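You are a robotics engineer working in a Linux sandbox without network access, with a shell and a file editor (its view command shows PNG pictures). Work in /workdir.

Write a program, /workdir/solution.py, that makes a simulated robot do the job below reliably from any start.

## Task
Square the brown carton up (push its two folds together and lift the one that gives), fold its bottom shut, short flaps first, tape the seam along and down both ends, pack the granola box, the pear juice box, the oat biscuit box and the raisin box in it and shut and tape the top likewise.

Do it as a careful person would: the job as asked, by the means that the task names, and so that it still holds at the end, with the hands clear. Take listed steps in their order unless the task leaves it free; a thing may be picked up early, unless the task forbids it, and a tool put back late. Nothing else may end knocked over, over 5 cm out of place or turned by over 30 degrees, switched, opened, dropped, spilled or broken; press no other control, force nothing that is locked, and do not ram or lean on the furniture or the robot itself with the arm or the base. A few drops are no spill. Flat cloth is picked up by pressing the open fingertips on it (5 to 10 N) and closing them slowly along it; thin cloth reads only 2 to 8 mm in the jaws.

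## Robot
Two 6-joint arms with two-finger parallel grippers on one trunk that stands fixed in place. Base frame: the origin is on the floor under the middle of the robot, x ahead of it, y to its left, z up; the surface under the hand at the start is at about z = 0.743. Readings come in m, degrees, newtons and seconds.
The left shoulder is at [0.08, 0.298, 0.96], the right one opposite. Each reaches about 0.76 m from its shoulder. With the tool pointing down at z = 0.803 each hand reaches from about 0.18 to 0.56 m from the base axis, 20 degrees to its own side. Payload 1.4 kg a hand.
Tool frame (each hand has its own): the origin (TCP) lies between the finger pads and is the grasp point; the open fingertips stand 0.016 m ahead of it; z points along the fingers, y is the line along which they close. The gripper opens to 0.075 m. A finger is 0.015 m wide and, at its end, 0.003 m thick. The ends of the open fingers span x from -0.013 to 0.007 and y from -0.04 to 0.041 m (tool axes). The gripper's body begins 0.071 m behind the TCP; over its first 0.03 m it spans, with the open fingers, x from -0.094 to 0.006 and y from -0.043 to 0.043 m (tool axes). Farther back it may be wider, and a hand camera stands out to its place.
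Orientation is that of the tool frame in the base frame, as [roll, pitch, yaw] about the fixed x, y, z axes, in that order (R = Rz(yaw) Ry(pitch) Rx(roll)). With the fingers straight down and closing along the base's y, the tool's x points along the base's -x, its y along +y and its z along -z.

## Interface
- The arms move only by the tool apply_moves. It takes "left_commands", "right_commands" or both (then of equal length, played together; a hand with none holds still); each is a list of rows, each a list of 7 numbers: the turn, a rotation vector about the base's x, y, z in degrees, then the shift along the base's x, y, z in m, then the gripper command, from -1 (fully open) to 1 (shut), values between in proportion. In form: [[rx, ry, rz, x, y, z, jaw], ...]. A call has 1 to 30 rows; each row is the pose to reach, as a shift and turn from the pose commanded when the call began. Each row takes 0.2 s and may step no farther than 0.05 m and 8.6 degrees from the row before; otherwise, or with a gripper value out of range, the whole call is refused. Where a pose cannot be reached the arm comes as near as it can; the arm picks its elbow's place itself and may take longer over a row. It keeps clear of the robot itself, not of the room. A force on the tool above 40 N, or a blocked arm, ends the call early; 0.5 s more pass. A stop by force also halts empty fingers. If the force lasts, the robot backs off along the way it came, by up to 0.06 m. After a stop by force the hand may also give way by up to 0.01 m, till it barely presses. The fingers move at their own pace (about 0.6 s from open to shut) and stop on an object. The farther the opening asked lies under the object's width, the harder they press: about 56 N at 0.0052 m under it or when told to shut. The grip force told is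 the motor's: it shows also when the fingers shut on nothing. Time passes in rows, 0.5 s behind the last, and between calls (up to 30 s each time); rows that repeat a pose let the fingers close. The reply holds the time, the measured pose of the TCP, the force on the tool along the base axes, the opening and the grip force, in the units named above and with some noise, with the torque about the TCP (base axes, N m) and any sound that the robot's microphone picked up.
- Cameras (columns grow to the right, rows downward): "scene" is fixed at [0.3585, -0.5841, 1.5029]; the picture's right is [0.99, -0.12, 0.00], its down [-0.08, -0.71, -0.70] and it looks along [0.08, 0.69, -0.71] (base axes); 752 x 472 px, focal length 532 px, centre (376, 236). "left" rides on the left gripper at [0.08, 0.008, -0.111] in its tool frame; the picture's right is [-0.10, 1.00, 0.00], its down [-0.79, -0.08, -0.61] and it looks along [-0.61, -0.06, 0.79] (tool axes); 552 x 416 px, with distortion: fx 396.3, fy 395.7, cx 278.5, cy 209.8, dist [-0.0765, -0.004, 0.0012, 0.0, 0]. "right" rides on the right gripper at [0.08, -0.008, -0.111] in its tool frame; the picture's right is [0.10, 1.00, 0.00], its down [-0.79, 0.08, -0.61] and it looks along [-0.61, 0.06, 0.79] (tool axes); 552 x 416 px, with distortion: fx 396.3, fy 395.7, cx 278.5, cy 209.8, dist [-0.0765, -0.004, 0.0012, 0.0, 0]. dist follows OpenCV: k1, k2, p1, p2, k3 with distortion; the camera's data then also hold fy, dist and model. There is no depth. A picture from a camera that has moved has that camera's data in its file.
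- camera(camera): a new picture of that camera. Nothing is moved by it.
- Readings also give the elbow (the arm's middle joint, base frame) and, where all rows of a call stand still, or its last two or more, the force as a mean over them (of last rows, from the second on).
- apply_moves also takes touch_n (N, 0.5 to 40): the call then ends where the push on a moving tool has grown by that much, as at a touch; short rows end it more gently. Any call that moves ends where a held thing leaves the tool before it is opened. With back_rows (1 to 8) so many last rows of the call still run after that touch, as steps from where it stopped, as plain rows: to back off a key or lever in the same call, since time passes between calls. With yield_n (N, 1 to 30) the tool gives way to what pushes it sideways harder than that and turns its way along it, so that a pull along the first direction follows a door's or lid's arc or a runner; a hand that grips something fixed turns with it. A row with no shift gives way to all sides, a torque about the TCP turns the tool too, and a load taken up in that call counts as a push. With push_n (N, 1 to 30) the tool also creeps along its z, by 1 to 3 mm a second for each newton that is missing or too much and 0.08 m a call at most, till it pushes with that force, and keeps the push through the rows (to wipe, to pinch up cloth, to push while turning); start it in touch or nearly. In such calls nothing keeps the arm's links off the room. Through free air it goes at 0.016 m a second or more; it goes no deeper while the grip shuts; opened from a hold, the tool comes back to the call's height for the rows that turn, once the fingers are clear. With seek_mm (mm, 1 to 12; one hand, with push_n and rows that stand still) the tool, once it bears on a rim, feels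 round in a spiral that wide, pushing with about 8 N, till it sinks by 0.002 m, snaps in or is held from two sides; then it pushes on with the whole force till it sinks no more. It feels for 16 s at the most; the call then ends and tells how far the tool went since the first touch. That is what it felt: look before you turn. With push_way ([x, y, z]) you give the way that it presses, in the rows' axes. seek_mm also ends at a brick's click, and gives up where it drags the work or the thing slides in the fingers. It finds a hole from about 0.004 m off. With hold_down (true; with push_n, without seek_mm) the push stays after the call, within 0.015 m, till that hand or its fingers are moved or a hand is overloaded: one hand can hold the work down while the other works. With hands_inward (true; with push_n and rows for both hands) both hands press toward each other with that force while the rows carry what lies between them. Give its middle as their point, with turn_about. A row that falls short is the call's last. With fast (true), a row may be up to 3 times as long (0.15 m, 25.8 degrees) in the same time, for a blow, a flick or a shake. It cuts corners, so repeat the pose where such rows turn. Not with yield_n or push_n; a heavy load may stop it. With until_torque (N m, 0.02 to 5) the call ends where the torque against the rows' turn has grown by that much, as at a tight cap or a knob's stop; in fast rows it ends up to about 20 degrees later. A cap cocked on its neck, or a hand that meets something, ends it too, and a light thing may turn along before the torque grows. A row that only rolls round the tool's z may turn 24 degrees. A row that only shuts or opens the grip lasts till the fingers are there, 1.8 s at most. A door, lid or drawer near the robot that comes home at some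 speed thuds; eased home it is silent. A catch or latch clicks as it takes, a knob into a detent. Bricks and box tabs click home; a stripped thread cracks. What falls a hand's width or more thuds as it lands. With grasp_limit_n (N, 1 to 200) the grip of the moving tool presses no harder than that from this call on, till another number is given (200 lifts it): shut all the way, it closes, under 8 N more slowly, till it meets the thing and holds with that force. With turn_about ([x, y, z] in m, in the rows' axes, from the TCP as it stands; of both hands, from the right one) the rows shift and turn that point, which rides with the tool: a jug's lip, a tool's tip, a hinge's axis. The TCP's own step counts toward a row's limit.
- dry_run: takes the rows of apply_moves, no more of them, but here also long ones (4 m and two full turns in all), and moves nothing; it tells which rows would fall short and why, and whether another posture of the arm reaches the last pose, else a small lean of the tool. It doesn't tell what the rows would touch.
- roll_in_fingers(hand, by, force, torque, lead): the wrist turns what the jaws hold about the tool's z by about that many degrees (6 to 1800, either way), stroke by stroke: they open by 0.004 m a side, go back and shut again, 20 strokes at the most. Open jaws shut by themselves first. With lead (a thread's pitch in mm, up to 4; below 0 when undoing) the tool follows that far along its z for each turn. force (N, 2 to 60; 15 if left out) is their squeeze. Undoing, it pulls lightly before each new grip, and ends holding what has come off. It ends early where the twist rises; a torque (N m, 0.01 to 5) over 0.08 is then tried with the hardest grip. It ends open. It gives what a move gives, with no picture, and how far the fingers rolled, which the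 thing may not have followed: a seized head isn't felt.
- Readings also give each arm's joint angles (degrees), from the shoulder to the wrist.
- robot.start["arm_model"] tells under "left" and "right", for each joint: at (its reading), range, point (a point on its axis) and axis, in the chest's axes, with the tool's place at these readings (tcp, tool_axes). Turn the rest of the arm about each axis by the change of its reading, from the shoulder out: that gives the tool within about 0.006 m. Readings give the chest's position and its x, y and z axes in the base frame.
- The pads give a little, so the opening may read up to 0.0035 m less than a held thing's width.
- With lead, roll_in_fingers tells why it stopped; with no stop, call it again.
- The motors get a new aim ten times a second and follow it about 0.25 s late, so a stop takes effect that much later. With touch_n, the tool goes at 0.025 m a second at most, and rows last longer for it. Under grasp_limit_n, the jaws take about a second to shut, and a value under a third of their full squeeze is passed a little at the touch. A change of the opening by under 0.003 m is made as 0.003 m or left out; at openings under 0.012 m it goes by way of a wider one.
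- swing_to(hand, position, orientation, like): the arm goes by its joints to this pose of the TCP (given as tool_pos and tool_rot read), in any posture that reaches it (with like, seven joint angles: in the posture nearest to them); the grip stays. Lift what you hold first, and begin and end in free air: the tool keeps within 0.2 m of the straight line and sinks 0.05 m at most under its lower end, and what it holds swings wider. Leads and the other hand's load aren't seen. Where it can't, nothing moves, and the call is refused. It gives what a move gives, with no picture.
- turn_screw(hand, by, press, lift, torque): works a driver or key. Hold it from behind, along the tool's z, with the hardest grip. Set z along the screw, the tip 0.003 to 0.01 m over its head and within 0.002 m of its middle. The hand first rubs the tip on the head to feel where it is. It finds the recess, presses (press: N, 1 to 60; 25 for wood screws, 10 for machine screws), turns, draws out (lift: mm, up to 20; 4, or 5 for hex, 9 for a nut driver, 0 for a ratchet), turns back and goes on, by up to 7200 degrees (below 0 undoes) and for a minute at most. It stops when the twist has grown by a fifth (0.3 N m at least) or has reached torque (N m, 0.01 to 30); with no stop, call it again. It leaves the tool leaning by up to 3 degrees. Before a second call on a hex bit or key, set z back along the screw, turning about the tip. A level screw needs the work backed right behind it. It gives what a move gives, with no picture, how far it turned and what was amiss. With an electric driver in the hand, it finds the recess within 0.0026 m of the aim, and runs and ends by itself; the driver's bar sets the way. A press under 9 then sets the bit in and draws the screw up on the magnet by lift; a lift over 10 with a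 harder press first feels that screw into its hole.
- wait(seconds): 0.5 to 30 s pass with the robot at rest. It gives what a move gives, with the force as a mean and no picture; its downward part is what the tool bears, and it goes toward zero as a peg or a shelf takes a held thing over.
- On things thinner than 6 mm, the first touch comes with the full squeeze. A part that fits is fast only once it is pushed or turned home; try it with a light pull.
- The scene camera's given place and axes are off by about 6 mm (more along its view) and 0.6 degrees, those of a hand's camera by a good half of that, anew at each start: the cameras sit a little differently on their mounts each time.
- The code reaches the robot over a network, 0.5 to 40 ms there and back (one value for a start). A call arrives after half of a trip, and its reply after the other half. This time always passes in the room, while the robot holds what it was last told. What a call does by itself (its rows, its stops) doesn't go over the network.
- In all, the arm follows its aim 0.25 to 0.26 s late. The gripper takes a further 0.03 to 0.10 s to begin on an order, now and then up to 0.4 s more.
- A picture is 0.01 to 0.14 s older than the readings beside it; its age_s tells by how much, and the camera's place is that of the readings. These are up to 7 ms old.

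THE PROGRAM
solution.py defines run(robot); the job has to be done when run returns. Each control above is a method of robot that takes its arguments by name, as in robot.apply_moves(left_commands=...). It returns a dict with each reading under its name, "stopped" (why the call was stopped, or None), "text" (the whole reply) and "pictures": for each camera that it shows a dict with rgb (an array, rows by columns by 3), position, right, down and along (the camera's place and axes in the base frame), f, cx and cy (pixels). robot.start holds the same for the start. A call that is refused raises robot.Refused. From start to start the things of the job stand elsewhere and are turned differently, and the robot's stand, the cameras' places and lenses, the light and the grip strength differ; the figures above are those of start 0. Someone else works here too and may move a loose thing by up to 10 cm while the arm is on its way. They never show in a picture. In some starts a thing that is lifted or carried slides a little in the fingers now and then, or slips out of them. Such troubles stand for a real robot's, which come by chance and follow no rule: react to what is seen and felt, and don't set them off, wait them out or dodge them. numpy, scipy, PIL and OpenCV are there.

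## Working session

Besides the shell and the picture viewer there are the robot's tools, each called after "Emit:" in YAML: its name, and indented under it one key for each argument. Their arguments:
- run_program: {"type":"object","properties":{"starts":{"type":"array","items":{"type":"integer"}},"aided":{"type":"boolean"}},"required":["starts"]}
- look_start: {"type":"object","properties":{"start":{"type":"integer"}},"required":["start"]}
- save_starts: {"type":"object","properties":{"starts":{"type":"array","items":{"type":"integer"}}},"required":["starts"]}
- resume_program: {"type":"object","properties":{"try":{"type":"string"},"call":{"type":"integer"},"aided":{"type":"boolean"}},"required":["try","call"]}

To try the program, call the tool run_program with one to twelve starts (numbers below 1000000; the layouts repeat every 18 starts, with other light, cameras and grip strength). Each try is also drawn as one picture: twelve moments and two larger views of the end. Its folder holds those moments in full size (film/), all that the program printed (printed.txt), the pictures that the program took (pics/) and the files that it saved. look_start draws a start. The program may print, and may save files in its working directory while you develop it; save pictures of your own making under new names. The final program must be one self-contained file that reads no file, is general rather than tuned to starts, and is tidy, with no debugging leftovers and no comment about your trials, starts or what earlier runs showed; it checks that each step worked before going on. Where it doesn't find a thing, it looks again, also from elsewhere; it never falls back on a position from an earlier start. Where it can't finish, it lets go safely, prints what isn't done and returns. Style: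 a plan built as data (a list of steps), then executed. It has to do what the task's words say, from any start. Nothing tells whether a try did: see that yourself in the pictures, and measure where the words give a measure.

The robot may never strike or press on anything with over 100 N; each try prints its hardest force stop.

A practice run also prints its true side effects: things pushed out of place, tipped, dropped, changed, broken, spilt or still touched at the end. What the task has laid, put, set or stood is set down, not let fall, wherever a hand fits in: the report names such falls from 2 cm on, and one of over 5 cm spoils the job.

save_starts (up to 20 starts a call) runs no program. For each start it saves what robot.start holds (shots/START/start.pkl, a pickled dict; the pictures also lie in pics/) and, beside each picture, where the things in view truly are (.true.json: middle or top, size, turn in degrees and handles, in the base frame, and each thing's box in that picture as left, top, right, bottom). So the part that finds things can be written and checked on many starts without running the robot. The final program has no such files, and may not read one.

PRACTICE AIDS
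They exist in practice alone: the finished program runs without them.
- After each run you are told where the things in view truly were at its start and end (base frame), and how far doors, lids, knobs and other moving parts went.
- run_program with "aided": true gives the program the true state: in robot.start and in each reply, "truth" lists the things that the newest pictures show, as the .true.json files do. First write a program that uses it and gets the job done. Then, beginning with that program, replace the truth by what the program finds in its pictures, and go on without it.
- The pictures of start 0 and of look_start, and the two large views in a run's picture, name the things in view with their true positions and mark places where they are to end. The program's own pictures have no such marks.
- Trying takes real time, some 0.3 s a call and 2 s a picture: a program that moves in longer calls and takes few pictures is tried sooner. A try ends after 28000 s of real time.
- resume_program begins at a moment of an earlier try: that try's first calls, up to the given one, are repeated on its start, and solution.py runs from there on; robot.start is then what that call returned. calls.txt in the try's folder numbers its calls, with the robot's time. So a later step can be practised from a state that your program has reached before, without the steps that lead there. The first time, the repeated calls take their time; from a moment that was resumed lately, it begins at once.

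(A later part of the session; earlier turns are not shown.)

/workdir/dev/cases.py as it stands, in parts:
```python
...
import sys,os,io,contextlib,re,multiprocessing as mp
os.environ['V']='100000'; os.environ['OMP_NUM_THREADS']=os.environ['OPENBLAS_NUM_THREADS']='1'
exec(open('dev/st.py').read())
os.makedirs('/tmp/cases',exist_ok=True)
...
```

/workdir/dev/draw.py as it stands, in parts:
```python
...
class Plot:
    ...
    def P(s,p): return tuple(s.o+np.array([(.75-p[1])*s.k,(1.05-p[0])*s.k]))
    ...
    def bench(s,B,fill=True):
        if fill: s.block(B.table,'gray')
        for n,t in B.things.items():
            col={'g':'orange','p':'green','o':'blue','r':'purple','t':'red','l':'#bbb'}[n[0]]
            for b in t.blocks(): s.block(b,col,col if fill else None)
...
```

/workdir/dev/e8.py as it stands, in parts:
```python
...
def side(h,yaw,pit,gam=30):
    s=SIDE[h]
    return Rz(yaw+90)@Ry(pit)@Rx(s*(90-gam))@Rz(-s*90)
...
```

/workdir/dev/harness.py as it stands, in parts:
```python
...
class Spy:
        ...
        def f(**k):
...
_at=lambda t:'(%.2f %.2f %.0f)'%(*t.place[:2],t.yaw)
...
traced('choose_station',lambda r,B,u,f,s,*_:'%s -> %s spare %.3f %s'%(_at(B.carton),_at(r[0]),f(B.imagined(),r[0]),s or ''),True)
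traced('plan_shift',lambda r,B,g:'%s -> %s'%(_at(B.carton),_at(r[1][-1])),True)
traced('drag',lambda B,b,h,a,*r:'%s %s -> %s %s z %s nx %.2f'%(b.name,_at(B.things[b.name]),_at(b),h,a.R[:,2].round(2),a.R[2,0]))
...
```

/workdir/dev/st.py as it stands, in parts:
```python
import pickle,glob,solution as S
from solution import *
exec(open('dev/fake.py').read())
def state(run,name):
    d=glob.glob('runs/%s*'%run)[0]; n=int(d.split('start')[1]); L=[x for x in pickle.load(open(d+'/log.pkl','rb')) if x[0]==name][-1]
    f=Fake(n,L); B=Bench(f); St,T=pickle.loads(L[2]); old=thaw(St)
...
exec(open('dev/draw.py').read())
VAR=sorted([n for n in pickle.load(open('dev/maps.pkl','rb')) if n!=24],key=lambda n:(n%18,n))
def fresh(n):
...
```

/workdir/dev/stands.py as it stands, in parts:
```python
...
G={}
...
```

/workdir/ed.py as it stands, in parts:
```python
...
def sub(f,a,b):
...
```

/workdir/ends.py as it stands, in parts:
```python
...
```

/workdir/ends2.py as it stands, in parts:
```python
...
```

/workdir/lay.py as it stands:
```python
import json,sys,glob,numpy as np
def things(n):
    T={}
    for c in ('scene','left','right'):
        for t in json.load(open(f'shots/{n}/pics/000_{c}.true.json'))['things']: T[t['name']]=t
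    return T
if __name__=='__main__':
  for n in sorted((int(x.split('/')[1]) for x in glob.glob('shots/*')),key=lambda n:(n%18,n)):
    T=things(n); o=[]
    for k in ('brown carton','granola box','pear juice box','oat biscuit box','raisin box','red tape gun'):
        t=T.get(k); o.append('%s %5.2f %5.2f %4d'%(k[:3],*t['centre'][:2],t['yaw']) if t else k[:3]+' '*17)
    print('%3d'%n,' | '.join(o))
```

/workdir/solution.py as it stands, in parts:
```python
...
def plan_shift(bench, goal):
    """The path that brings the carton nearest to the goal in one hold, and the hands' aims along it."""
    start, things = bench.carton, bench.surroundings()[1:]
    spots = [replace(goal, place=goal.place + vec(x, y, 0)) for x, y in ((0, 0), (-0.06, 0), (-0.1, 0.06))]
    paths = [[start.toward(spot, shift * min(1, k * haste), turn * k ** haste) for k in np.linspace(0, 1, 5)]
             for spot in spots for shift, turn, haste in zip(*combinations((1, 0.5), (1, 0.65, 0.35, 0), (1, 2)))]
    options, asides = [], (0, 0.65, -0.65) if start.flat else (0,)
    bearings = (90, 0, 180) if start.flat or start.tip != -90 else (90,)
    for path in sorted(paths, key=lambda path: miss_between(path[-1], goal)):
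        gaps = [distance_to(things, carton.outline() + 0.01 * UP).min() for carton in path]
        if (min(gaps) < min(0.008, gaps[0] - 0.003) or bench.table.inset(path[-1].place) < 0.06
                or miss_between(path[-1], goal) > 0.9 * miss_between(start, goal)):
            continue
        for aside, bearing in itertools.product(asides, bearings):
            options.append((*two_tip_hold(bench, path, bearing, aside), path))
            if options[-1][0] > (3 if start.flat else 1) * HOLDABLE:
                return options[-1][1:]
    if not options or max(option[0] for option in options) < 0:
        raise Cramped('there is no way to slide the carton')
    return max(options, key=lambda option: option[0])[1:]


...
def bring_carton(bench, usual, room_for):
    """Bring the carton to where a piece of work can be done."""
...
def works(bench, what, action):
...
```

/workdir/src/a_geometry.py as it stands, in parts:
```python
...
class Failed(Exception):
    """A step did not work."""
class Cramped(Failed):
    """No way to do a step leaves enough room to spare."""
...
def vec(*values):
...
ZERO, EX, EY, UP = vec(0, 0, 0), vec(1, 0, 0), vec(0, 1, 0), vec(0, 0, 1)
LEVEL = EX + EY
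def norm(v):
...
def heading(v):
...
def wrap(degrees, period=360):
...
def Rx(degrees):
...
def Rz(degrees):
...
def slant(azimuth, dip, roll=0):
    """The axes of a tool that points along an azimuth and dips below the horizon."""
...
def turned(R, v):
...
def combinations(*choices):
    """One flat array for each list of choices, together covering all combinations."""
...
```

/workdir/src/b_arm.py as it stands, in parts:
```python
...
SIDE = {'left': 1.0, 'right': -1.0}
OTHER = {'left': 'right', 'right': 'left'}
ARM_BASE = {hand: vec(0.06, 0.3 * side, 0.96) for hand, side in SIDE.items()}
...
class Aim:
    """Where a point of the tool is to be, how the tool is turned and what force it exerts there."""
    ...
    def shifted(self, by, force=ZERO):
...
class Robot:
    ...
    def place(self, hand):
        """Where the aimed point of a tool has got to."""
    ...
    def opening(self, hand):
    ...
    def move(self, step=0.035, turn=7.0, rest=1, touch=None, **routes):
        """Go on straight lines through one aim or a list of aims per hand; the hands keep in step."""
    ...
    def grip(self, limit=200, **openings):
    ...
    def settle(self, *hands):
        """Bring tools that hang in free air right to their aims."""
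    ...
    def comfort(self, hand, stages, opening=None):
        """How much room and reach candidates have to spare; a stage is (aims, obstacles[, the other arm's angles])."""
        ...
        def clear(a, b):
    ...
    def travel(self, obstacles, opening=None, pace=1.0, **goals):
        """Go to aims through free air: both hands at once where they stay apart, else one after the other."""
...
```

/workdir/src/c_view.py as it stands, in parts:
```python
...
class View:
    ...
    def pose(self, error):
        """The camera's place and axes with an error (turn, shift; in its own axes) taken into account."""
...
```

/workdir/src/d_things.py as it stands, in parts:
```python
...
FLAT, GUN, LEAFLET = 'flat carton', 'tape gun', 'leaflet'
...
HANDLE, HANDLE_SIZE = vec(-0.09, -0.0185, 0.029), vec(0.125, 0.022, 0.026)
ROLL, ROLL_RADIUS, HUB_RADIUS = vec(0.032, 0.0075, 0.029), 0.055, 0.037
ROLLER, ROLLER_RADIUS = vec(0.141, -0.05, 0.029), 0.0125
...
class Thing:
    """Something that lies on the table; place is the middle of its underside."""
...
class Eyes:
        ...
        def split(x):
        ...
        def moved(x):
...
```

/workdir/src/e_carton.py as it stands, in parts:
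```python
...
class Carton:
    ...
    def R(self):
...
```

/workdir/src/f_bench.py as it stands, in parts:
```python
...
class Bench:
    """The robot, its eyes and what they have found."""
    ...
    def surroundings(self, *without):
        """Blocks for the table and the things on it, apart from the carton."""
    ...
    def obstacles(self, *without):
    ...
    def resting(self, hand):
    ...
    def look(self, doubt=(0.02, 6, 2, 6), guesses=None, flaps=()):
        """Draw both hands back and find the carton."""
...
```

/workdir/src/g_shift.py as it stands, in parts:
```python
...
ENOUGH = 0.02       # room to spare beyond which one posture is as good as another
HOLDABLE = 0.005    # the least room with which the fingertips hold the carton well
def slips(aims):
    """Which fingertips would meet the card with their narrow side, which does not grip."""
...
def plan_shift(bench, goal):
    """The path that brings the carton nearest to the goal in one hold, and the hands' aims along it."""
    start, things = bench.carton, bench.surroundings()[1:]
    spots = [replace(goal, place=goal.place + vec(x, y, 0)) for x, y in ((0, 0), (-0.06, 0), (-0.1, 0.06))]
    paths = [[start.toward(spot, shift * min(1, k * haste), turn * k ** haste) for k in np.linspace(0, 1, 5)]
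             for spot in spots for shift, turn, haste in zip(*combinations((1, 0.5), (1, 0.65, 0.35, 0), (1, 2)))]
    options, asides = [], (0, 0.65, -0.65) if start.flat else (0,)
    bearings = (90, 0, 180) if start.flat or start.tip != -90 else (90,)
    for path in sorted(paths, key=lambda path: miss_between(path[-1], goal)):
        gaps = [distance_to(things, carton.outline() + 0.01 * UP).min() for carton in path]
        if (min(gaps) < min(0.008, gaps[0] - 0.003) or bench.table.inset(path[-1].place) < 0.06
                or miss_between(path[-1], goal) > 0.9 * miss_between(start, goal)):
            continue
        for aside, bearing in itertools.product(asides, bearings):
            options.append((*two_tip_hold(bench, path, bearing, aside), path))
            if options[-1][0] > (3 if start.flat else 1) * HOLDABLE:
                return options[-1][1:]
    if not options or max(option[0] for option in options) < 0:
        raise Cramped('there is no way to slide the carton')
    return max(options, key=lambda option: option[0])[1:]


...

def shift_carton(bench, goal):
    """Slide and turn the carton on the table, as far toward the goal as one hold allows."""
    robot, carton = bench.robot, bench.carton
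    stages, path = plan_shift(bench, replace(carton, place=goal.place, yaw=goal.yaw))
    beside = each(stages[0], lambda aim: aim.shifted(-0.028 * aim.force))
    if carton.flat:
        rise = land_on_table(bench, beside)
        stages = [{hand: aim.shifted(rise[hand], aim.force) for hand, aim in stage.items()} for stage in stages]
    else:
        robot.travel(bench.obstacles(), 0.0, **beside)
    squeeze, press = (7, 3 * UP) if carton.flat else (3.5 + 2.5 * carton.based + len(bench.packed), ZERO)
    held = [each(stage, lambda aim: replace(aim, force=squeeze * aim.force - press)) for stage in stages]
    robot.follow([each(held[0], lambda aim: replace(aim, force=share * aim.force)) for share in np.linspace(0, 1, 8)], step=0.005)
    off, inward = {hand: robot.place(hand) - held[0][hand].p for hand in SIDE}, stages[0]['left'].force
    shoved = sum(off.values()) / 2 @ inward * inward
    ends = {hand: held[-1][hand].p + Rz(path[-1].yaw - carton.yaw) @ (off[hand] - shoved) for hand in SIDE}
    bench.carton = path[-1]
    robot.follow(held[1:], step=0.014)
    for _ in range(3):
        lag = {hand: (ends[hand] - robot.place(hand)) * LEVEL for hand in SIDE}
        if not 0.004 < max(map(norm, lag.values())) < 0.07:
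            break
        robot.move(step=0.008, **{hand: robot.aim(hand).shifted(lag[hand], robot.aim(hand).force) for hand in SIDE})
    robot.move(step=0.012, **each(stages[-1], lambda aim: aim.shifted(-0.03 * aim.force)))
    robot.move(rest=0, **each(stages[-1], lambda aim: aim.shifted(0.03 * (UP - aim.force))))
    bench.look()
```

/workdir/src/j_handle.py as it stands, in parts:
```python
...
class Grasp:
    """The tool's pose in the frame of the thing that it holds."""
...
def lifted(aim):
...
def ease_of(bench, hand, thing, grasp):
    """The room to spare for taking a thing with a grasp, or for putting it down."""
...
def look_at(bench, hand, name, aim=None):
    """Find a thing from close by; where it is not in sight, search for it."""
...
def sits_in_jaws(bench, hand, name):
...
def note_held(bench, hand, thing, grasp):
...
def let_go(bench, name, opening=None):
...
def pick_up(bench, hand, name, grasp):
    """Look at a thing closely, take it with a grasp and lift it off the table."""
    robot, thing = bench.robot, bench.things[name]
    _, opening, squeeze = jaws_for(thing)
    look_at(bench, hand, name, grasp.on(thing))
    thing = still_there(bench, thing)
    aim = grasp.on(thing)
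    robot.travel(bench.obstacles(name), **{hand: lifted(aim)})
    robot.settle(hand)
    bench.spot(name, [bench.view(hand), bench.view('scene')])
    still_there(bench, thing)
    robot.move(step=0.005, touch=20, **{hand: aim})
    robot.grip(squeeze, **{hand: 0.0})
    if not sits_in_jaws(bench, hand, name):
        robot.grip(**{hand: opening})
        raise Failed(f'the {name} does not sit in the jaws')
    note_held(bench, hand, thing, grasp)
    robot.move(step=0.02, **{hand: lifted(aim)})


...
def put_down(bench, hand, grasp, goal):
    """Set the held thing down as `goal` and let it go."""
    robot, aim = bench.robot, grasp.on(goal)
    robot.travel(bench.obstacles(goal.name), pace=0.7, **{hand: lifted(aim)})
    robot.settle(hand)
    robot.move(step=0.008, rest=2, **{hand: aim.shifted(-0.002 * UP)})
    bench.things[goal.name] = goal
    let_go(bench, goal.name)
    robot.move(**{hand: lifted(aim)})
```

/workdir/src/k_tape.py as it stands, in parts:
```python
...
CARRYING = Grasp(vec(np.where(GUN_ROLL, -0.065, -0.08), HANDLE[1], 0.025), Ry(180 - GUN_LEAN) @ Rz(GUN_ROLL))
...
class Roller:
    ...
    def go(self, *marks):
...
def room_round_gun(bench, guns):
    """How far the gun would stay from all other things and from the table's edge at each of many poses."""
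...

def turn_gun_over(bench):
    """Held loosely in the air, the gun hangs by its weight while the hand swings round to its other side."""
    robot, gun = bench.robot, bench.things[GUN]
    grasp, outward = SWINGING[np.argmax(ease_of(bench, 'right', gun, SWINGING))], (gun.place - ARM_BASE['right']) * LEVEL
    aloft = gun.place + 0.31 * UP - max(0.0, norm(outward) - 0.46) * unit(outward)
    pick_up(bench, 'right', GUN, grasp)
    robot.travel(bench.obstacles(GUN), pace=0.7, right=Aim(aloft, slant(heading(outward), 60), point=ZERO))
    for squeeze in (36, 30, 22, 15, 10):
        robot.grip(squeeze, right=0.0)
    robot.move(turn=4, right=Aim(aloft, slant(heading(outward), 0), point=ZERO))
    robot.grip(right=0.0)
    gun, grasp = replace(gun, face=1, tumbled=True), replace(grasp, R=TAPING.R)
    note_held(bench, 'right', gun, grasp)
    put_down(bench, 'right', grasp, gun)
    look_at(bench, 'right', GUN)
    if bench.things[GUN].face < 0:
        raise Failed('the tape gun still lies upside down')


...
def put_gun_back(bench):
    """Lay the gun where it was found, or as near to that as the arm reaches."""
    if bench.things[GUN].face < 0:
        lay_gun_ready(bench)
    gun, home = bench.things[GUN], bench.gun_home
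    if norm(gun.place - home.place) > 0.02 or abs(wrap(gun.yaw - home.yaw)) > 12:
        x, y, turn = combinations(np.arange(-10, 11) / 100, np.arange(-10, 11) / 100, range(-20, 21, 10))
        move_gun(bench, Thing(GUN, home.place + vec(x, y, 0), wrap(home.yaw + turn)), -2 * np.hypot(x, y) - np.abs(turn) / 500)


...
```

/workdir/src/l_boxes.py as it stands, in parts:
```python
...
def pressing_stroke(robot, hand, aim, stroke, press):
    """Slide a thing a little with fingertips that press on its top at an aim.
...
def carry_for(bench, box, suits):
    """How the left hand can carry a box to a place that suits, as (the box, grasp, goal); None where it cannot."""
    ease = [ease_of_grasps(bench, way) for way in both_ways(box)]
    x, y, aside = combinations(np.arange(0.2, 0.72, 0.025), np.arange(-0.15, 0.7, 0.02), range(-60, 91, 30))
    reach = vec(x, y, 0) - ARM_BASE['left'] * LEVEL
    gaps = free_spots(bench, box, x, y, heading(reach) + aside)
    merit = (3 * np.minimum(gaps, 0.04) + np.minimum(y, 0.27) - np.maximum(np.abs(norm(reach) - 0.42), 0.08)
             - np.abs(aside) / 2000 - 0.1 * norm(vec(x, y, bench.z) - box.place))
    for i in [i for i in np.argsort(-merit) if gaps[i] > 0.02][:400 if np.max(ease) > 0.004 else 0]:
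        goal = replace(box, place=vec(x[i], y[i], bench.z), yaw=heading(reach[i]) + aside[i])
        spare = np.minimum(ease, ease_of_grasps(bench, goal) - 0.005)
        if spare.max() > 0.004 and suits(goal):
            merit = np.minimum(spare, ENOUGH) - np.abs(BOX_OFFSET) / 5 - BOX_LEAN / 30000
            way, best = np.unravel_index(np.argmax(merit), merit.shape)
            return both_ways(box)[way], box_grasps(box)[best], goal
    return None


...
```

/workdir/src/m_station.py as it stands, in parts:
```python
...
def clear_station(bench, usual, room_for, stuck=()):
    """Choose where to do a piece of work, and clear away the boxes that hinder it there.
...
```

```bash
cd /workdir && NOFAKE=1 python3 mk.py p 14; python3 dev/stands.py; sed -n 1,22p /tmp/fake3073.txt | cut -c1-170; cat dev/draw.py; python3 - <<'E'
import glob
d='runs/173_start283'
F=sorted(glob.glob(d+'/pics/*png'),key=lambda f:int(f.split('/')[-1].split('_')[0]))[3:]
C=[l.split() for l in open(d+'/calls.txt')]; C=[c for c in C if c[3]=='camera']
print([(int(c[0]),round(float(c[1]))) for c,f in zip(C,F) if 'scene' in f])
E
```

```text
0 0 x17 (0.38 0.05 -70)
1 1 x4 (0.52 -0.11 -124) | 19 x13 (0.39 -0.29 -124)
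2 2 x18 (0.47 -0.15 -104)
3 3 x15 (0.47 -0.28 -100) | 21 x3 (0.48 -0.19 -100)
4 4 x12 (0.00 0.00 0) | 58 x6 (0.43 -0.16 -80)
5 5 x7 (0.00 0.00 0) | 23 x11 (0.46 -0.26 -101)
6 6 x13 (0.40 -0.09 -83) | 24 x7 (0.65 -0.03 7)
7 7 x5 (0.42 0.11 -27) | 25 x13 (0.37 -0.22 -72)
8 8 x18 (0.52 -0.12 -95)
9 9 x17 (0.36 -0.07 9)
10 10 x16 (0.36 -0.28 -94) | 1000 x7 (0.29 -0.18 -139) | 1144 x3 (0.52 -0.14 -94)
11 11 x4 (0.35 -0.13 -149) | 29 x13 (0.49 -0.12 -104)
12 12 x18 (0.49 -0.04 -62)
13 13 x14 (0.00 0.00 0) | 2011 x3 (0.36 -0.20 -155) | 3073 x1 (0.00 0.00 0)
14 14 x18 (0.41 -0.13 -104)
15 15 x18 (0.41 -0.29 -107)
16 16 x13 (0.39 -0.25 -106) | 106 x3 (0.36 -0.15 -106) | 2050 x2 (0.26 -0.13 -106)
17 17 x14 (0.45 -0.09 -69) | 89 x4 (0.38 -0.22 -114)
== mark survey 3.7 cpu 0
 [0. 0. 0. 0. 0. 0.] [0. 0. 0. 0. 0. 0.]
   peek#0 t=4 | err ? ? wall None 
  > choose_station (0.21 -0.24 -65) -> (0.30 -0.08 -10) spare 0.013 
  > drag pear juice box (0.65 0.04 37) -> (0.61 0.11 37) left z [ 0.46 -0.2  -0.87] nx -0.00
  > pick_up granola box (0.35 0.09 264) off 0.000 dip 90
  > put_down (0.45 0.27 -4)
  > pick_up raisin box (0.47 0.14 40) off 0.000 dip 70
  > put_down (0.57 0.23 -8)
  > drag oat biscuit box (0.41 -0.04 145) -> (0.53 -0.14 145) right z [ 0.14  0.1  -0.98] nx -0.00
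  > plan_shift (0.21 -0.24 -65) -> (0.26 -0.16 -29)
  > plan_shift (0.26 -0.16 -29) -> (0.30 -0.08 -17)
  > plan_shift (0.30 -0.08 -17) -> (0.30 -0.08 -10)
== mark square 239.0 cpu 56
== mark gun 239.0 cpu 56
  > choose_station (0.33 0.08 -10) -> (0.33 0.08 -10) spare 0.013 
  > pinch_flap left at [ 87. -60. 113.] z [-0.19 -0.5  -0.84] x [-0.11  0.87 -0.49]
== mark stand 262.5 cpu 58
  > choose_station (0.38 0.01 0) -> (0.38 0.01 0) spare 0.011 
  > pinch_flap left at [ 10. 122. 120.] z [ 0.77  0.   -0.64] x [-0.64  0.   -0.77]
  > choose_station (0.38 0.01 0) -> (0.38 0.01 0) spare 0.011 
  > pinch_flap left at [  10. -122.  120.] z [ 0.77  0.   -0.64] x [-0.64 -0.   -0.77]
from PIL import Image,ImageDraw
import numpy as np
class Plot:
    def __init__(s,n,cols=7,k=190):
        s.k=k; s.w=int(1.6*k); s.h=int(1.05*k); s.cols=cols; s.im=Image.new('RGB',(s.w*cols,s.h*-(-n//cols)),'white'); s.d=ImageDraw.Draw(s.im)
    def cell(s,i,name):
        s.o=np.array([i%s.cols*s.w,i//s.cols*s.h]); s.d.rectangle([*s.o,*(s.o+(s.w,s.h))],outline='black'); s.d.text(tuple(s.o+3),str(name),fill='black')
        for y in(.3,-.3): s.circ((.06,y),.06,'black'); s.circ((.06,y),.5,'#ccc')
    def P(s,p): return tuple(s.o+np.array([(.75-p[1])*s.k,(1.05-p[0])*s.k]))
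    def circ(s,c,r,col):
        a=np.linspace(-1.7,1.7,30) if r>.2 else np.linspace(0,6.3,20); s.d.line([s.P((c[0]+r*np.cos(t),c[1]+r*np.sin(t))) for t in a],fill=col)
    def block(s,b,col,fill=None):
        import cv2
        c=np.array([b.centre+b.R@(b.size*np.array(v)/2) for v in [(x,y,z) for x in(-1,1) for y in(-1,1) for z in(-1,1)]]); h=cv2.convexHull(np.float32(c[:,:2]))[:,0]
        s.d.polygon([s.P(p) for p in h],outline=col,fill=fill)
    def bench(s,B,fill=True):
        if fill: s.block(B.table,'gray')
        for n,t in B.things.items():
            col={'g':'orange','p':'green','o':'blue','r':'purple','t':'red','l':'#bbb'}[n[0]]
            for b in t.blocks(): s.block(b,col,col if fill else None)
    def save(s): s.im.save('v/a.png')
[(4, 4), (17, 13), (30, 26), (33, 61), (40, 72), (45, 80), (50, 87), (53, 90), (56, 96), (60, 99), (71, 120), (75, 123), (86, 170), (94, 180), (100, 187), (106, 193), (112, 199), (118, 206), (124, 212), (127, 216), (130, 220), (138, 231), (141, 234), (156, 285), (162, 322), (168, 360), (210, 430), (216, 466), (222, 503), (251, 567), (280, 629), (286, 665), (292, 701)]
```

```bash
cd /workdir && sed -n 138,156p runs/173_start283/calls.txt | tr '\n' ';'; python3 pf.py 173_283 3 0.9 141 154-156 208 210
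```

```text
138 230.9 s camera;139 234.2 s apply_moves;140 234.2 s camera;141 234.2 s camera;142 254.0 s apply_moves;143 257.0 s apply_moves;144 258.1 s apply_moves;145 261.2 s apply_moves;146 264.8 s apply_moves;147 270.3 s apply_moves;148 271.9 s apply_moves;149 272.6 s swing_to;150 273.4 s swing_to;151 279.1 s apply_moves;152 281.2 s apply_moves;153 284.6 s apply_moves;154 284.6 s camera;155 284.6 s camera;156 284.6 s camera;
```

View /workdir/v/a.png

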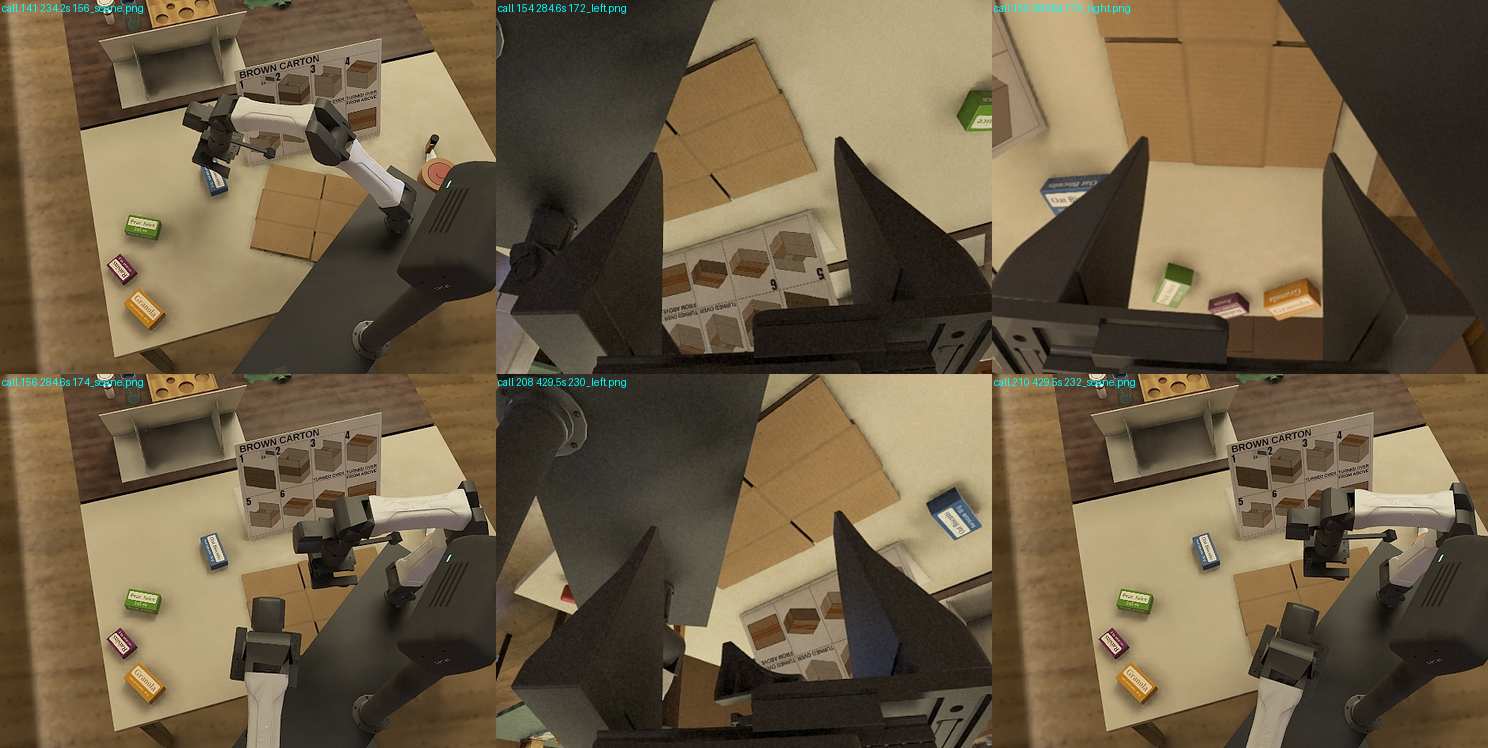

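```bash
cd /workdir; python3 ends.py 173; python3 ends2.py 173
```

```text
(no output)
```

View /workdir/v/a.png

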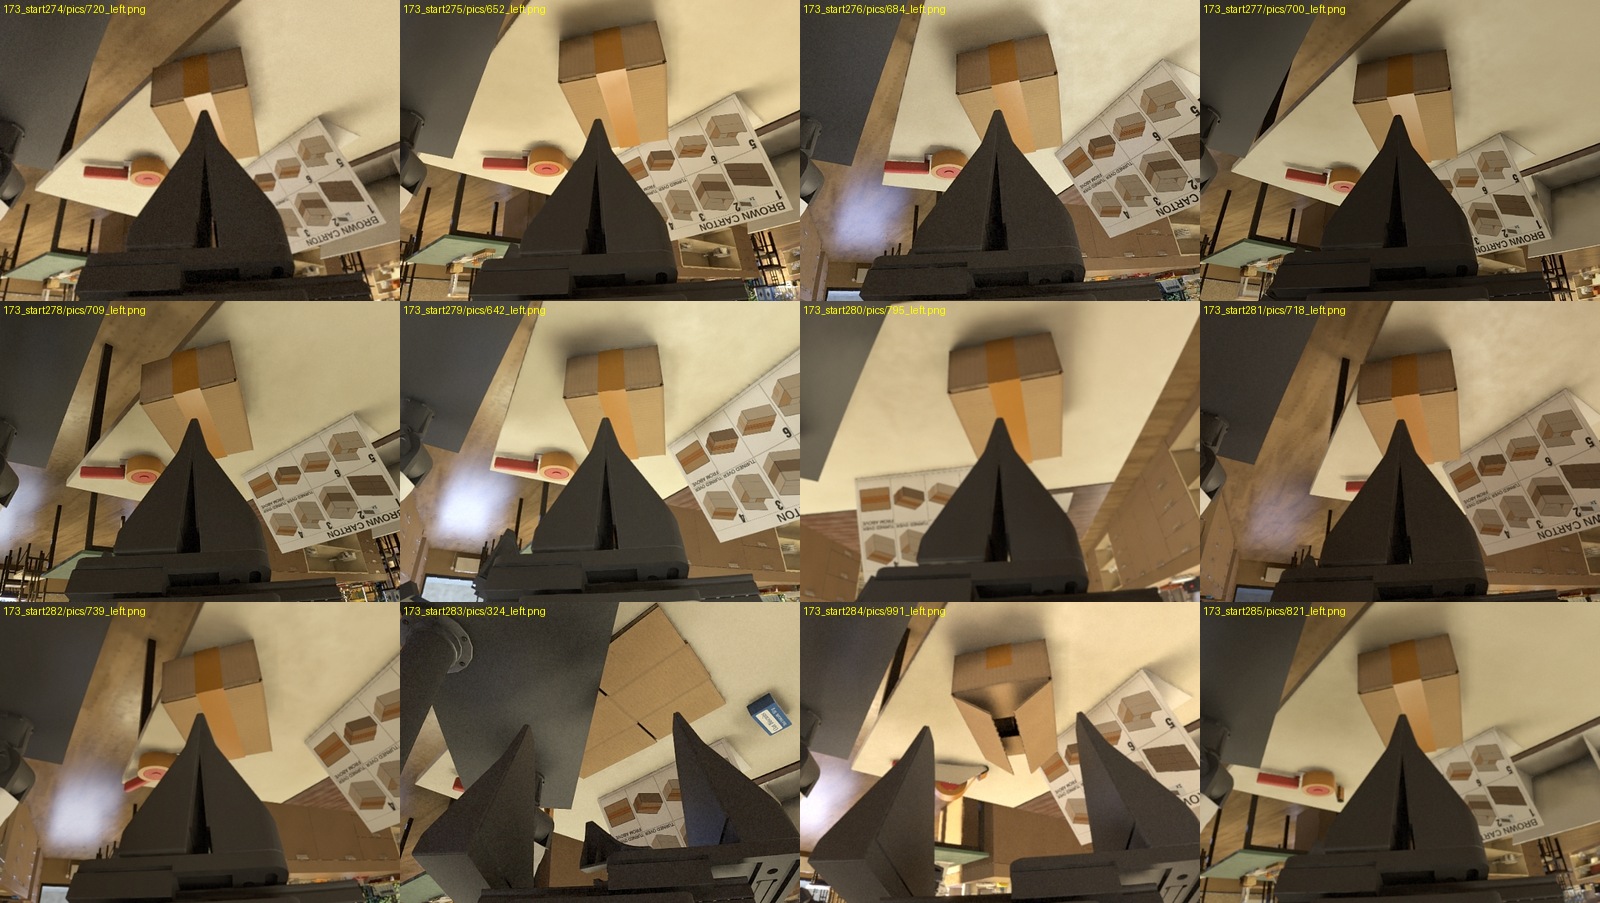

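View /workdir/v/b.png

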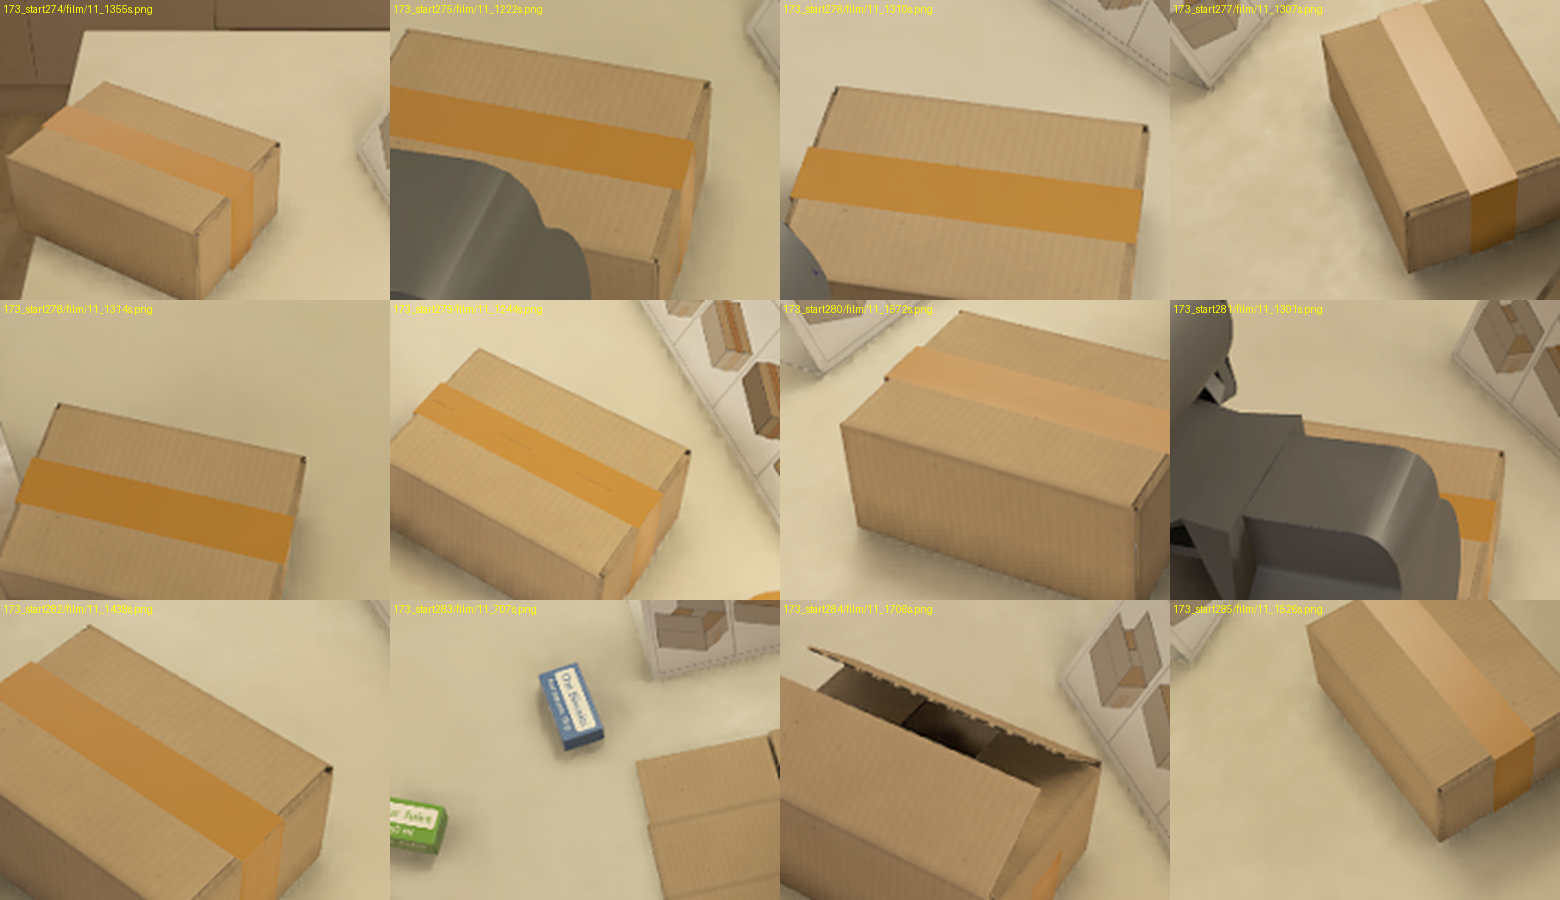

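```bash
cd /workdir && grep -n "plan_shift\|sits_in_jaws" src/*.py dev/p.py | cut -c1-120; python3 - <<'E'
exec(open('ed.py').read())
sub('d',"""ROLL, ROLL_RADIUS, HUB_RADIUS =""","""HANDLE_ON_EDGE = 0.033                                       # how wide the jaws read on it when the gun stands up
ROLL, ROLL_RADIUS, HUB_RADIUS =""")
sub('j',"""    if not sits_in_jaws(bench, hand, name):
        robot.grip(**{hand: opening})
        raise Failed(f'the {name} does not sit in the jaws')
    note_held(bench, hand, thing, grasp)
    robot.move(step=0.02, **{hand: lifted(aim)})
""","""    on_edge = name == GUN and thing.tumbled and abs(robot.opening(hand) - HANDLE_ON_EDGE) < 0.006
    if not (on_edge or sits_in_jaws(bench, hand, name)):
        robot.grip(**{hand: opening})
        raise Failed(f'the {name} does not sit in the jaws')
    note_held(bench, hand, thing, grasp)
    robot.move(step=0.02, **{hand: lifted(aim)})
    if on_edge:
        lay_gun_flat(bench, grasp)
        raise Failed('the tape gun stood on its edge')
""")
sub('j','''    """Set the held thing down as `goal` and let it go."""''','''    """Set the held thing down as `goal` and let it go; a finger that lies under it slides out before the hand rises."""''')
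sub('j',"""    let_go(bench, goal.name)
    robot.move(**{hand: lifted(aim)})""","""    let_go(bench, goal.name)
    beside = aim.shifted(-0.06 * abs(aim.R[2, 1]) * aim.R[:, 2] * LEVEL)
    robot.move(**{hand: [beside, lifted(beside)]})""")
sub('k',"""def turn_gun_over(bench):""",'''def lay_gun_flat(bench, grasp):
    """Set down the gun, taken as it stood on its edge, leaning so far over that it sinks onto its side."""
    gun, leaning = bench.things[GUN], Grasp(grasp.p + 0.013 * UP, Rx(-55) @ grasp.R)
    x, y, turn = combinations(np.arange(-5, 6) * 0.04, np.arange(-5, 6) * 0.04, range(-180, 180, 15))
    guns = Thing(GUN, gun.place + vec(x, y, 0), wrap(gun.yaw + turn), tumbled=True)
    spare = np.minimum(ease_of(bench, 'right', guns, leaning), room_round_gun(bench, guns) - 0.02)
    spare = np.minimum(spare, np.max([ease_of(bench, 'right', guns, again) for again in CARRYING], axis=0))
    best = np.argmax(np.minimum(spare, 0.014) - 0.02 * np.hypot(x, y) - np.abs(turn) / 30000)
    put_down(bench, 'right', leaning, replace(guns, place=guns.place[best], yaw=guns.yaw[best]))
    look_at(bench, 'right', GUN)


def turn_gun_over(bench):''')
sub('k',"""    if norm(gun.place - home.place) > 0.02 or""","""    if gun.tumbled or norm(gun.place - home.place) > 0.02 or""")
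sub('g','''    """The path that brings the carton nearest to the goal in one hold, and the hands' aims along it."""''','''    """The hands' aims along the path that brings the carton nearest to the goal in one hold, and that path; or None."""''')
sub('g',"""        raise Cramped('there is no way to slide the carton')
    return max(options""","""        return None
    return max(options""")
sub('g',"""def shift_carton(bench, goal):""",'''def tow_carton(bench, goal):
    """Draw the flat carton toward the goal with fingertips that press on its leading part."""
    robot, carton, options = bench.robot, bench.carton, []
    x, y, dip, roll = combinations((-0.08, 0, 0.08), (-0.14, 0, 0.14), (40, 60, 80, 100), (-90, 0, 90))
    spots, targets = (pose.place + turned(Rz(pose.yaw), vec(x, y, 0.012)) for pose in (carton, goal))
    strokes = (targets - spots) / np.maximum(norm(targets - spots) / 0.1, 1)[:, None]
    for hand in SIDE:
        aims = Aim(spots, slant(heading(spots - ARM_BASE[hand]), dip, roll), -UP)
        stages = [(aims.shifted(by), bench.surroundings()) for by in (0.04 * UP, ZERO, strokes)]
        spare = np.minimum(robot.comfort(hand, stages, 0.0), ENOUGH) - slips(aims)
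        merit = (spare > HOLDABLE) * (1 + spare + np.sum((spots - carton.place) * strokes, axis=-1) - np.abs(dip - 80) / 20000)
        options.append((merit.max(), hand, aims[merit.argmax()], strokes[merit.argmax()]))
    merit, hand, aim, stroke = max(options, key=lambda option: option[0])
    if not (carton.flat and merit):
        raise Cramped('there is no way to slide the carton')
    robot.travel(bench.obstacles(), 0.0, **{OTHER[hand]: bench.resting(OTHER[hand]), hand: aim.shifted(0.04 * UP)})
    robot.settle(hand)
    bench.carton = carton.moved(0.7 * stroke)
    pressing_stroke(robot, hand, aim.shifted(0.4 * stroke), stroke, 7)
    bench.look()


def shift_carton(bench, goal):''')
sub('g',"""    stages, path = plan_shift(bench, replace(carton, place=goal.place, yaw=goal.yaw))
""","""    plan = plan_shift(bench, replace(carton, place=goal.place, yaw=goal.yaw))
    if plan is None:
        tow_carton(bench, goal)
        return
    stages, path = plan
""")
s=open('dev/p.py').read()
s=s.replace("_at(r[1][-1])),True)","_at(r[1][-1]) if r else None),True)\ntraced('pressing_stroke',lambda r,h,a,s,p:'%s %s z %s by %s'%(h,a.p,a.R[:,2],s) if p==7 else '')")
open('dev/p.py','w').write(s)
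E
cat > dev/t.py <<'E'
exec(open('dev/st.py').read())
import time
_t=S.two_tip_hold; best=[]
def t(*a):
    r=_t(*a); best.append(r[0]); return r
S.two_tip_hold=t
S.Bench.glance=lambda *a,**k:0
for n in (3073,):
    B=fresh(n); st=clear_station(B,(0.45,-0.2,0),room_to_square); best.clear(); plan_shift(B,st); print('spare',max(best))
    B.carton=replace(B.carton,place=vec(.2165,-.201,B.z),yaw=-39.)
    for k in range(3):
        best.clear(); t0=time.time(); shift_carton(B,st); print('spare',max(best,default=None),time.time()-t0)
E
NOFAKE=1 python3 mk.py p 14; python3 -c "exec(open('dev/t.py').read())" | grep -v "stroke $"
```

```text
src/g_shift.py:48:def plan_shift(bench, goal):
src/g_shift.py:86:    stages, path = plan_shift(bench, replace(carton, place=goal.place, yaw=goal.yaw))
src/j_handle.py:84:def sits_in_jaws(bench, hand, name):
src/j_handle.py:112:    if not sits_in_jaws(bench, hand, name):
  > choose_station (0.21 -0.24 -65) -> (0.30 -0.08 -10) spare 0.013 
  > drag pear juice box (0.65 0.04 37) -> (0.61 0.11 37) right z [ 0.56  0.32 -0.77] nx -0.00
  > pick_up granola box (0.35 0.09 264) off 0.000 dip 90
  > put_down (0.45 0.27 -4)
  > pick_up raisin box (0.47 0.14 40) off 0.000 dip 70
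  > put_down (0.57 0.23 -8)
  > drag oat biscuit box (0.41 -0.04 145) -> (0.53 -0.14 145) right z [ 0.14  0.1  -0.98] nx -0.00
  > plan_shift (0.21 -0.24 -65) -> (0.26 -0.16 -29)
spare 0.007030336700454468
  > plan_shift (0.22 -0.20 -39) -> (0.30 -0.08 -20)
spare 0.007103436682547085 16.286004781723022
  > plan_shift (0.30 -0.08 -20) -> (0.30 -0.08 -10)
spare 0.017531363732956873 0.41998934745788574
  > plan_shift (0.30 -0.08 -10) -> (0.30 -0.08 -10)
spare 0.016542925727924554 0.18073344230651855
```

```bash
cd /workdir && mkdir -p /tmp/w && cp solution.py /tmp/w/ && cat > dev/t2.py <<'E'
import os,sys; os.environ['OMP_NUM_THREADS']=os.environ['OPENBLAS_NUM_THREADS']='1'; sys.path.insert(0,'/tmp/w')
exec(open('dev/st.py').read())
import io,contextlib,multiprocessing as mp
_t=S.two_tip_hold; best=[]; out=[]
def t(*a):
    r=_t(*a); best.append((round(r[0],3),*a[2:])); return r
S.two_tip_hold=t
_p=S.plan_shift
def p(*a):
    best.clear(); r=_p(*a); out.append(max(best,default=None)); return r
S.plan_shift=p
S.Bench.glance=lambda *a,**k:0
def one(n):
    out.clear()
    with contextlib.redirect_stdout(io.StringIO()):
        B=fresh(n); works(B,'x',lambda B:bring_carton(B,(0.45,-0.2,0),room_to_square))
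    return n,str(out).replace('np.float64','')
with mp.Pool(2) as P:
    for r in P.imap(one,VAR): print(*r,flush=True)
E
(python3 -c "exec(open('dev/t2.py').read())" > /tmp/holds.txt 2>&1 &) ; sleep 3
python3 - <<'E'
exec(open('ed.py').read())
sub('g',"max(option[0] for option in options) < 0:","max(option[0] for option in options) < 2 * HOLDABLE * start.flat:")
E
UNTIL=stand NOFAKE=1 python3 mk.py p 14
```

```text
(no output)
```

Emit:
run_program:
  starts: [283,284]
  aided: true

```text
start 283: the program ran to its end; ended at 188 s after 101 calls; force stops 0; side effects: none; picture: runs/174_start283/film.png
truly, at the start (base frame, m): brown carton middle [0.293, -0.207, 0.749], turned -155.0 degrees; granola box middle [0.347, 0.092, 0.765], turned 85.0 degrees; brown carton inside top [0.274, -0.166, 0.836], turned -155.0 degrees; pear juice box middle [0.644, 0.045, 0.765], turned -143.0 degrees; oat biscuit box middle [0.412, -0.037, 0.762], turned 146.0 degrees; raisin box middle [0.466, 0.141, 0.759], turned 40.0 degrees; brown carton left top flap middle [0.363, -0.273, 0.756], turned to 0.0 degrees (shut 90.0, open 0.0); brown carton left wall middle [0.325, -0.192, 0.756], turned to 2.0 degrees (shut 90.0, open 0.0); brown carton front top flap middle [0.333, -0.291, 0.749], turned to 0.0 degrees (shut 90.0, open 0.0); brown carton left bottom flap middle [0.286, -0.11, 0.756], turned to 0.0 degrees (shut 90.0, open 0.0); brown carton front bottom flap middle [0.253, -0.122, 0.749], turned to 0.0 degrees (shut 90.0, open 0.0); brown carton back wall middle [0.14, -0.279, 0.759], turned to 178.0 degrees (shut 90.0, open 0.0); brown carton back top flap middle [0.18, -0.364, 0.759], turned to 0.0 degrees (shut 90.0, open 0.0); leaflet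 middle [0.456, -0.46, 0.88], turned -126.0 degrees; brown carton back bottom flap middle [0.099, -0.194, 0.759], turned to 0.0 degrees (shut 90.0, open 0.0); red tape gun middle [0.002, -0.527, 0.776], turned -23.0 degrees
truly, at the end (base frame, m): brown carton middle [0.293, -0.207, 0.749], turned -155.0 degrees; granola box middle [0.448, 0.272, 0.765], turned 176.0 degrees; brown carton inside top [0.274, -0.166, 0.836], turned -155.0 degrees; pear juice box middle [0.61, 0.111, 0.765], turned -152.0 degrees; oat biscuit box middle [0.522, 0.055, 0.762], turned 122.0 degrees; raisin box middle [0.569, 0.233, 0.759], turned -8.0 degrees; brown carton left bottom flap middle [0.286, -0.11, 0.756], turned to 0.0 degrees (shut 90.0, open 0.0); brown carton back top flap middle [0.18, -0.364, 0.759], turned to 0.0 degrees (shut 90.0, open 0.0); red tape gun middle [0.002, -0.527, 0.776], turned -23.0 degrees; brown carton left wall middle [0.325, -0.192, 0.756], turned to 2.0 degrees (shut 90.0, open 0.0); brown carton front bottom flap middle [0.253, -0.122, 0.749], turned to 0.0 degrees (shut 90.0, open 0.0); brown carton back wall middle [0.14, -0.279, 0.759], turned to 178.0 degrees (shut 90.0, open 0.0); leaflet middle [0.456, -0.46, 0.88], turned -126.0 degrees; brown carton left top flap middle [0.363, -0.273, 0.756], turned to 0.0 degrees (shut 90.0, open 0.0); brown carton front top flap middle [0.333, -0.291, 0.749], turned to 0.0 degrees (shut 90.0, open 0.0); brown carton back bottom flap middle [0.099, -0.194, 0.759], turned to 0.0 degrees (shut 90.0, open 0.0)
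truly, parts that move: brown carton left top flap turns from 90 (shut) to 0 (open) degrees: 0 at the start, 0 to 0 on the way, 0 at the end; brown carton left wall turns from 90 (shut) to 0 (open) degrees: 2 at the start, 2 to 2 on the way, 2 at the end; brown carton front top flap turns from 90 (shut) to 0 (open) degrees: 0 at the start, 0 to 0 on the way, 0 at the end; brown carton left bottom flap turns from 90 (shut) to 0 (open) degrees: 0 at the start, 0 to 0 on the way, 0 at the end; brown carton front bottom flap turns from 90 (shut) to 0 (open) degrees: 0 at the start, 0 to 0 on the way, 0 at the end; brown carton back wall turns from 90 (shut) to 0 (open) degrees: 178 at the start, 178 to 178 on the way, 178 at the end; brown carton back top flap turns from 90 (shut) to 0 (open) degrees: 0 at the start, 0 to 0 on the way, 0 at the end; brown carton back bottom flap turns from 90 (shut) to 0 (open) degrees: 0 at the start, 0 to 0 on the way, 0 at the end

start 284: the program ran to its end; ended at 152 s after 73 calls; force stops 0; side effects: none; picture: runs/174_start284/film.png
truly, at the start (base frame, m): brown carton middle [0.406, -0.132, 0.734], turned -104.0 degrees; granola box middle [0.365, 0.134, 0.75], turned 25.0 degrees; brown carton inside top [0.362, -0.121, 0.821], turned -104.0 degrees; pear juice box middle [0.308, 0.313, 0.75], turned 147.0 degrees; oat biscuit box middle [0.606, 0.206, 0.747], turned 83.0 degrees; raisin box middle [0.521, 0.278, 0.744], turned 93.0 degrees; brown carton left bottom flap middle [0.327, -0.076, 0.741], turned to 0.0 degrees (shut 90.0, open 0.0); brown carton front bottom flap middle [0.315, -0.109, 0.734], turned to 0.0 degrees (shut 90.0, open 0.0); brown carton left wall middle [0.414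, -0.098, 0.741], turned to 2.0 degrees (shut 90.0, open 0.0); brown carton back bottom flap middle [0.272, -0.274, 0.744], turned to 0.0 degrees (shut 90.0, open 0.0); brown carton right bottom flap middle [0.267, -0.309, 0.737], turned to -0.0 degrees (shut 90.0, open 0.0); brown carton back wall middle [0.363, -0.297, 0.744], turned to 178.0 degrees (shut 90.0, open 0.0); brown carton left top flap middle [0.502, -0.121, 0.741], turned to 0.0 degrees (shut 90.0, open 0.0); brown carton front top flap middle [0.497, -0.156, 0.734], turned to 0.0 degrees (shut 90.0, open 0.0); brown carton right wall middle [0.354, -0.331, 0.737], turned to 2.0 degrees (shut 90.0, open 0.0); brown carton back top flap middle [0.454, -0.32, 0.744], turned to 0.0 degrees (shut 90.0, open 0.0)
truly, at the end (base frame, m): brown carton middle [0.324, -0.066, 0.869], turned -85.0 degrees; granola box middle [0.446, 0.37, 0.75], turned 11.0 degrees; brown carton inside top [0.411, -0.058, 0.913], turned -85.0 degrees; pear juice box middle [0.308, 0.313, 0.75], turned 147.0 degrees; oat biscuit box middle [0.606, 0.206, 0.747], turned 83.0 degrees; raisin box middle [0.521, 0.278, 0.744], turned 93.0 degrees; brown carton front bottom flap middle [0.325, -0.066, 0.963], turned to 0.1 degrees (shut 90.0, open 0.0); brown carton right bottom flap middle [0.422, -0.185, 0.959], turned to -0.0 degrees (shut 90.0, open 0.0); brown carton left bottom flap middle [0.4, 0.057, 0.959], turned to 0.0 degrees (shut 90.0, open 0.0); brown carton right wall middle [0.423, -0.185, 0.869], turned to 85.6 degrees (shut 90.0, open 0.0); brown carton back bottom flap middle [0.497, -0.062, 0.963], turned to 0.8 degrees (shut 90.0, open 0.0); brown carton left wall middle [0.4, 0.057, 0.869], turned to 85.6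 degrees (shut 90.0, open 0.0); brown carton front top flap middle [0.326, -0.066, 0.775], turned to 1.7 degrees (shut 90.0, open 0.0); brown carton right top flap middle [0.422, -0.185, 0.779], turned to -0.0 degrees (shut 90.0, open 0.0); brown carton back wall middle [0.498, -0.062, 0.869], turned to 94.4 degrees (shut 90.0, open 0.0); brown carton left top flap middle [0.4, 0.057, 0.779], turned to 0.0 degrees (shut 90.0, open 0.0)
truly, parts that move: brown carton left bottom flap turns from 90 (shut) to 0 (open) degrees: 0 at the start, 0 to 0 on the way, 0 at the end; brown carton front bottom flap turns from 90 (shut) to 0 (open) degrees: 0 at the start, 0 to 0.1 on the way, 0.1 at the end; brown carton left wall turns from 90 (shut) to 0 (open) degrees: 2 at the start, 2 to 135 on the way, 85.6 at the end; brown carton back bottom flap turns from 90 (shut) to 0 (open) degrees: 0 at the start, -8.2 to 10.7 on the way, 0.8 at the end; brown carton right bottom flap turns from 90 (shut) to 0 (open) degrees: -0 at the start, -0 to -0 on the way, -0 at the end; brown carton back wall turns from 90 (shut) to 0 (open) degrees: 178 at the start, 45 to 178 on the way, 94.4 at the end; brown carton left top flap turns from 90 (shut) to 0 (open) degrees: 0 at the start, 0 to 0 on the way, 0 at the end; brown carton front top flap turns from 90 (shut) to 0 (open) degrees: 0 at the start, 0 to 4.8 on the way, 1.7 at the end
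```

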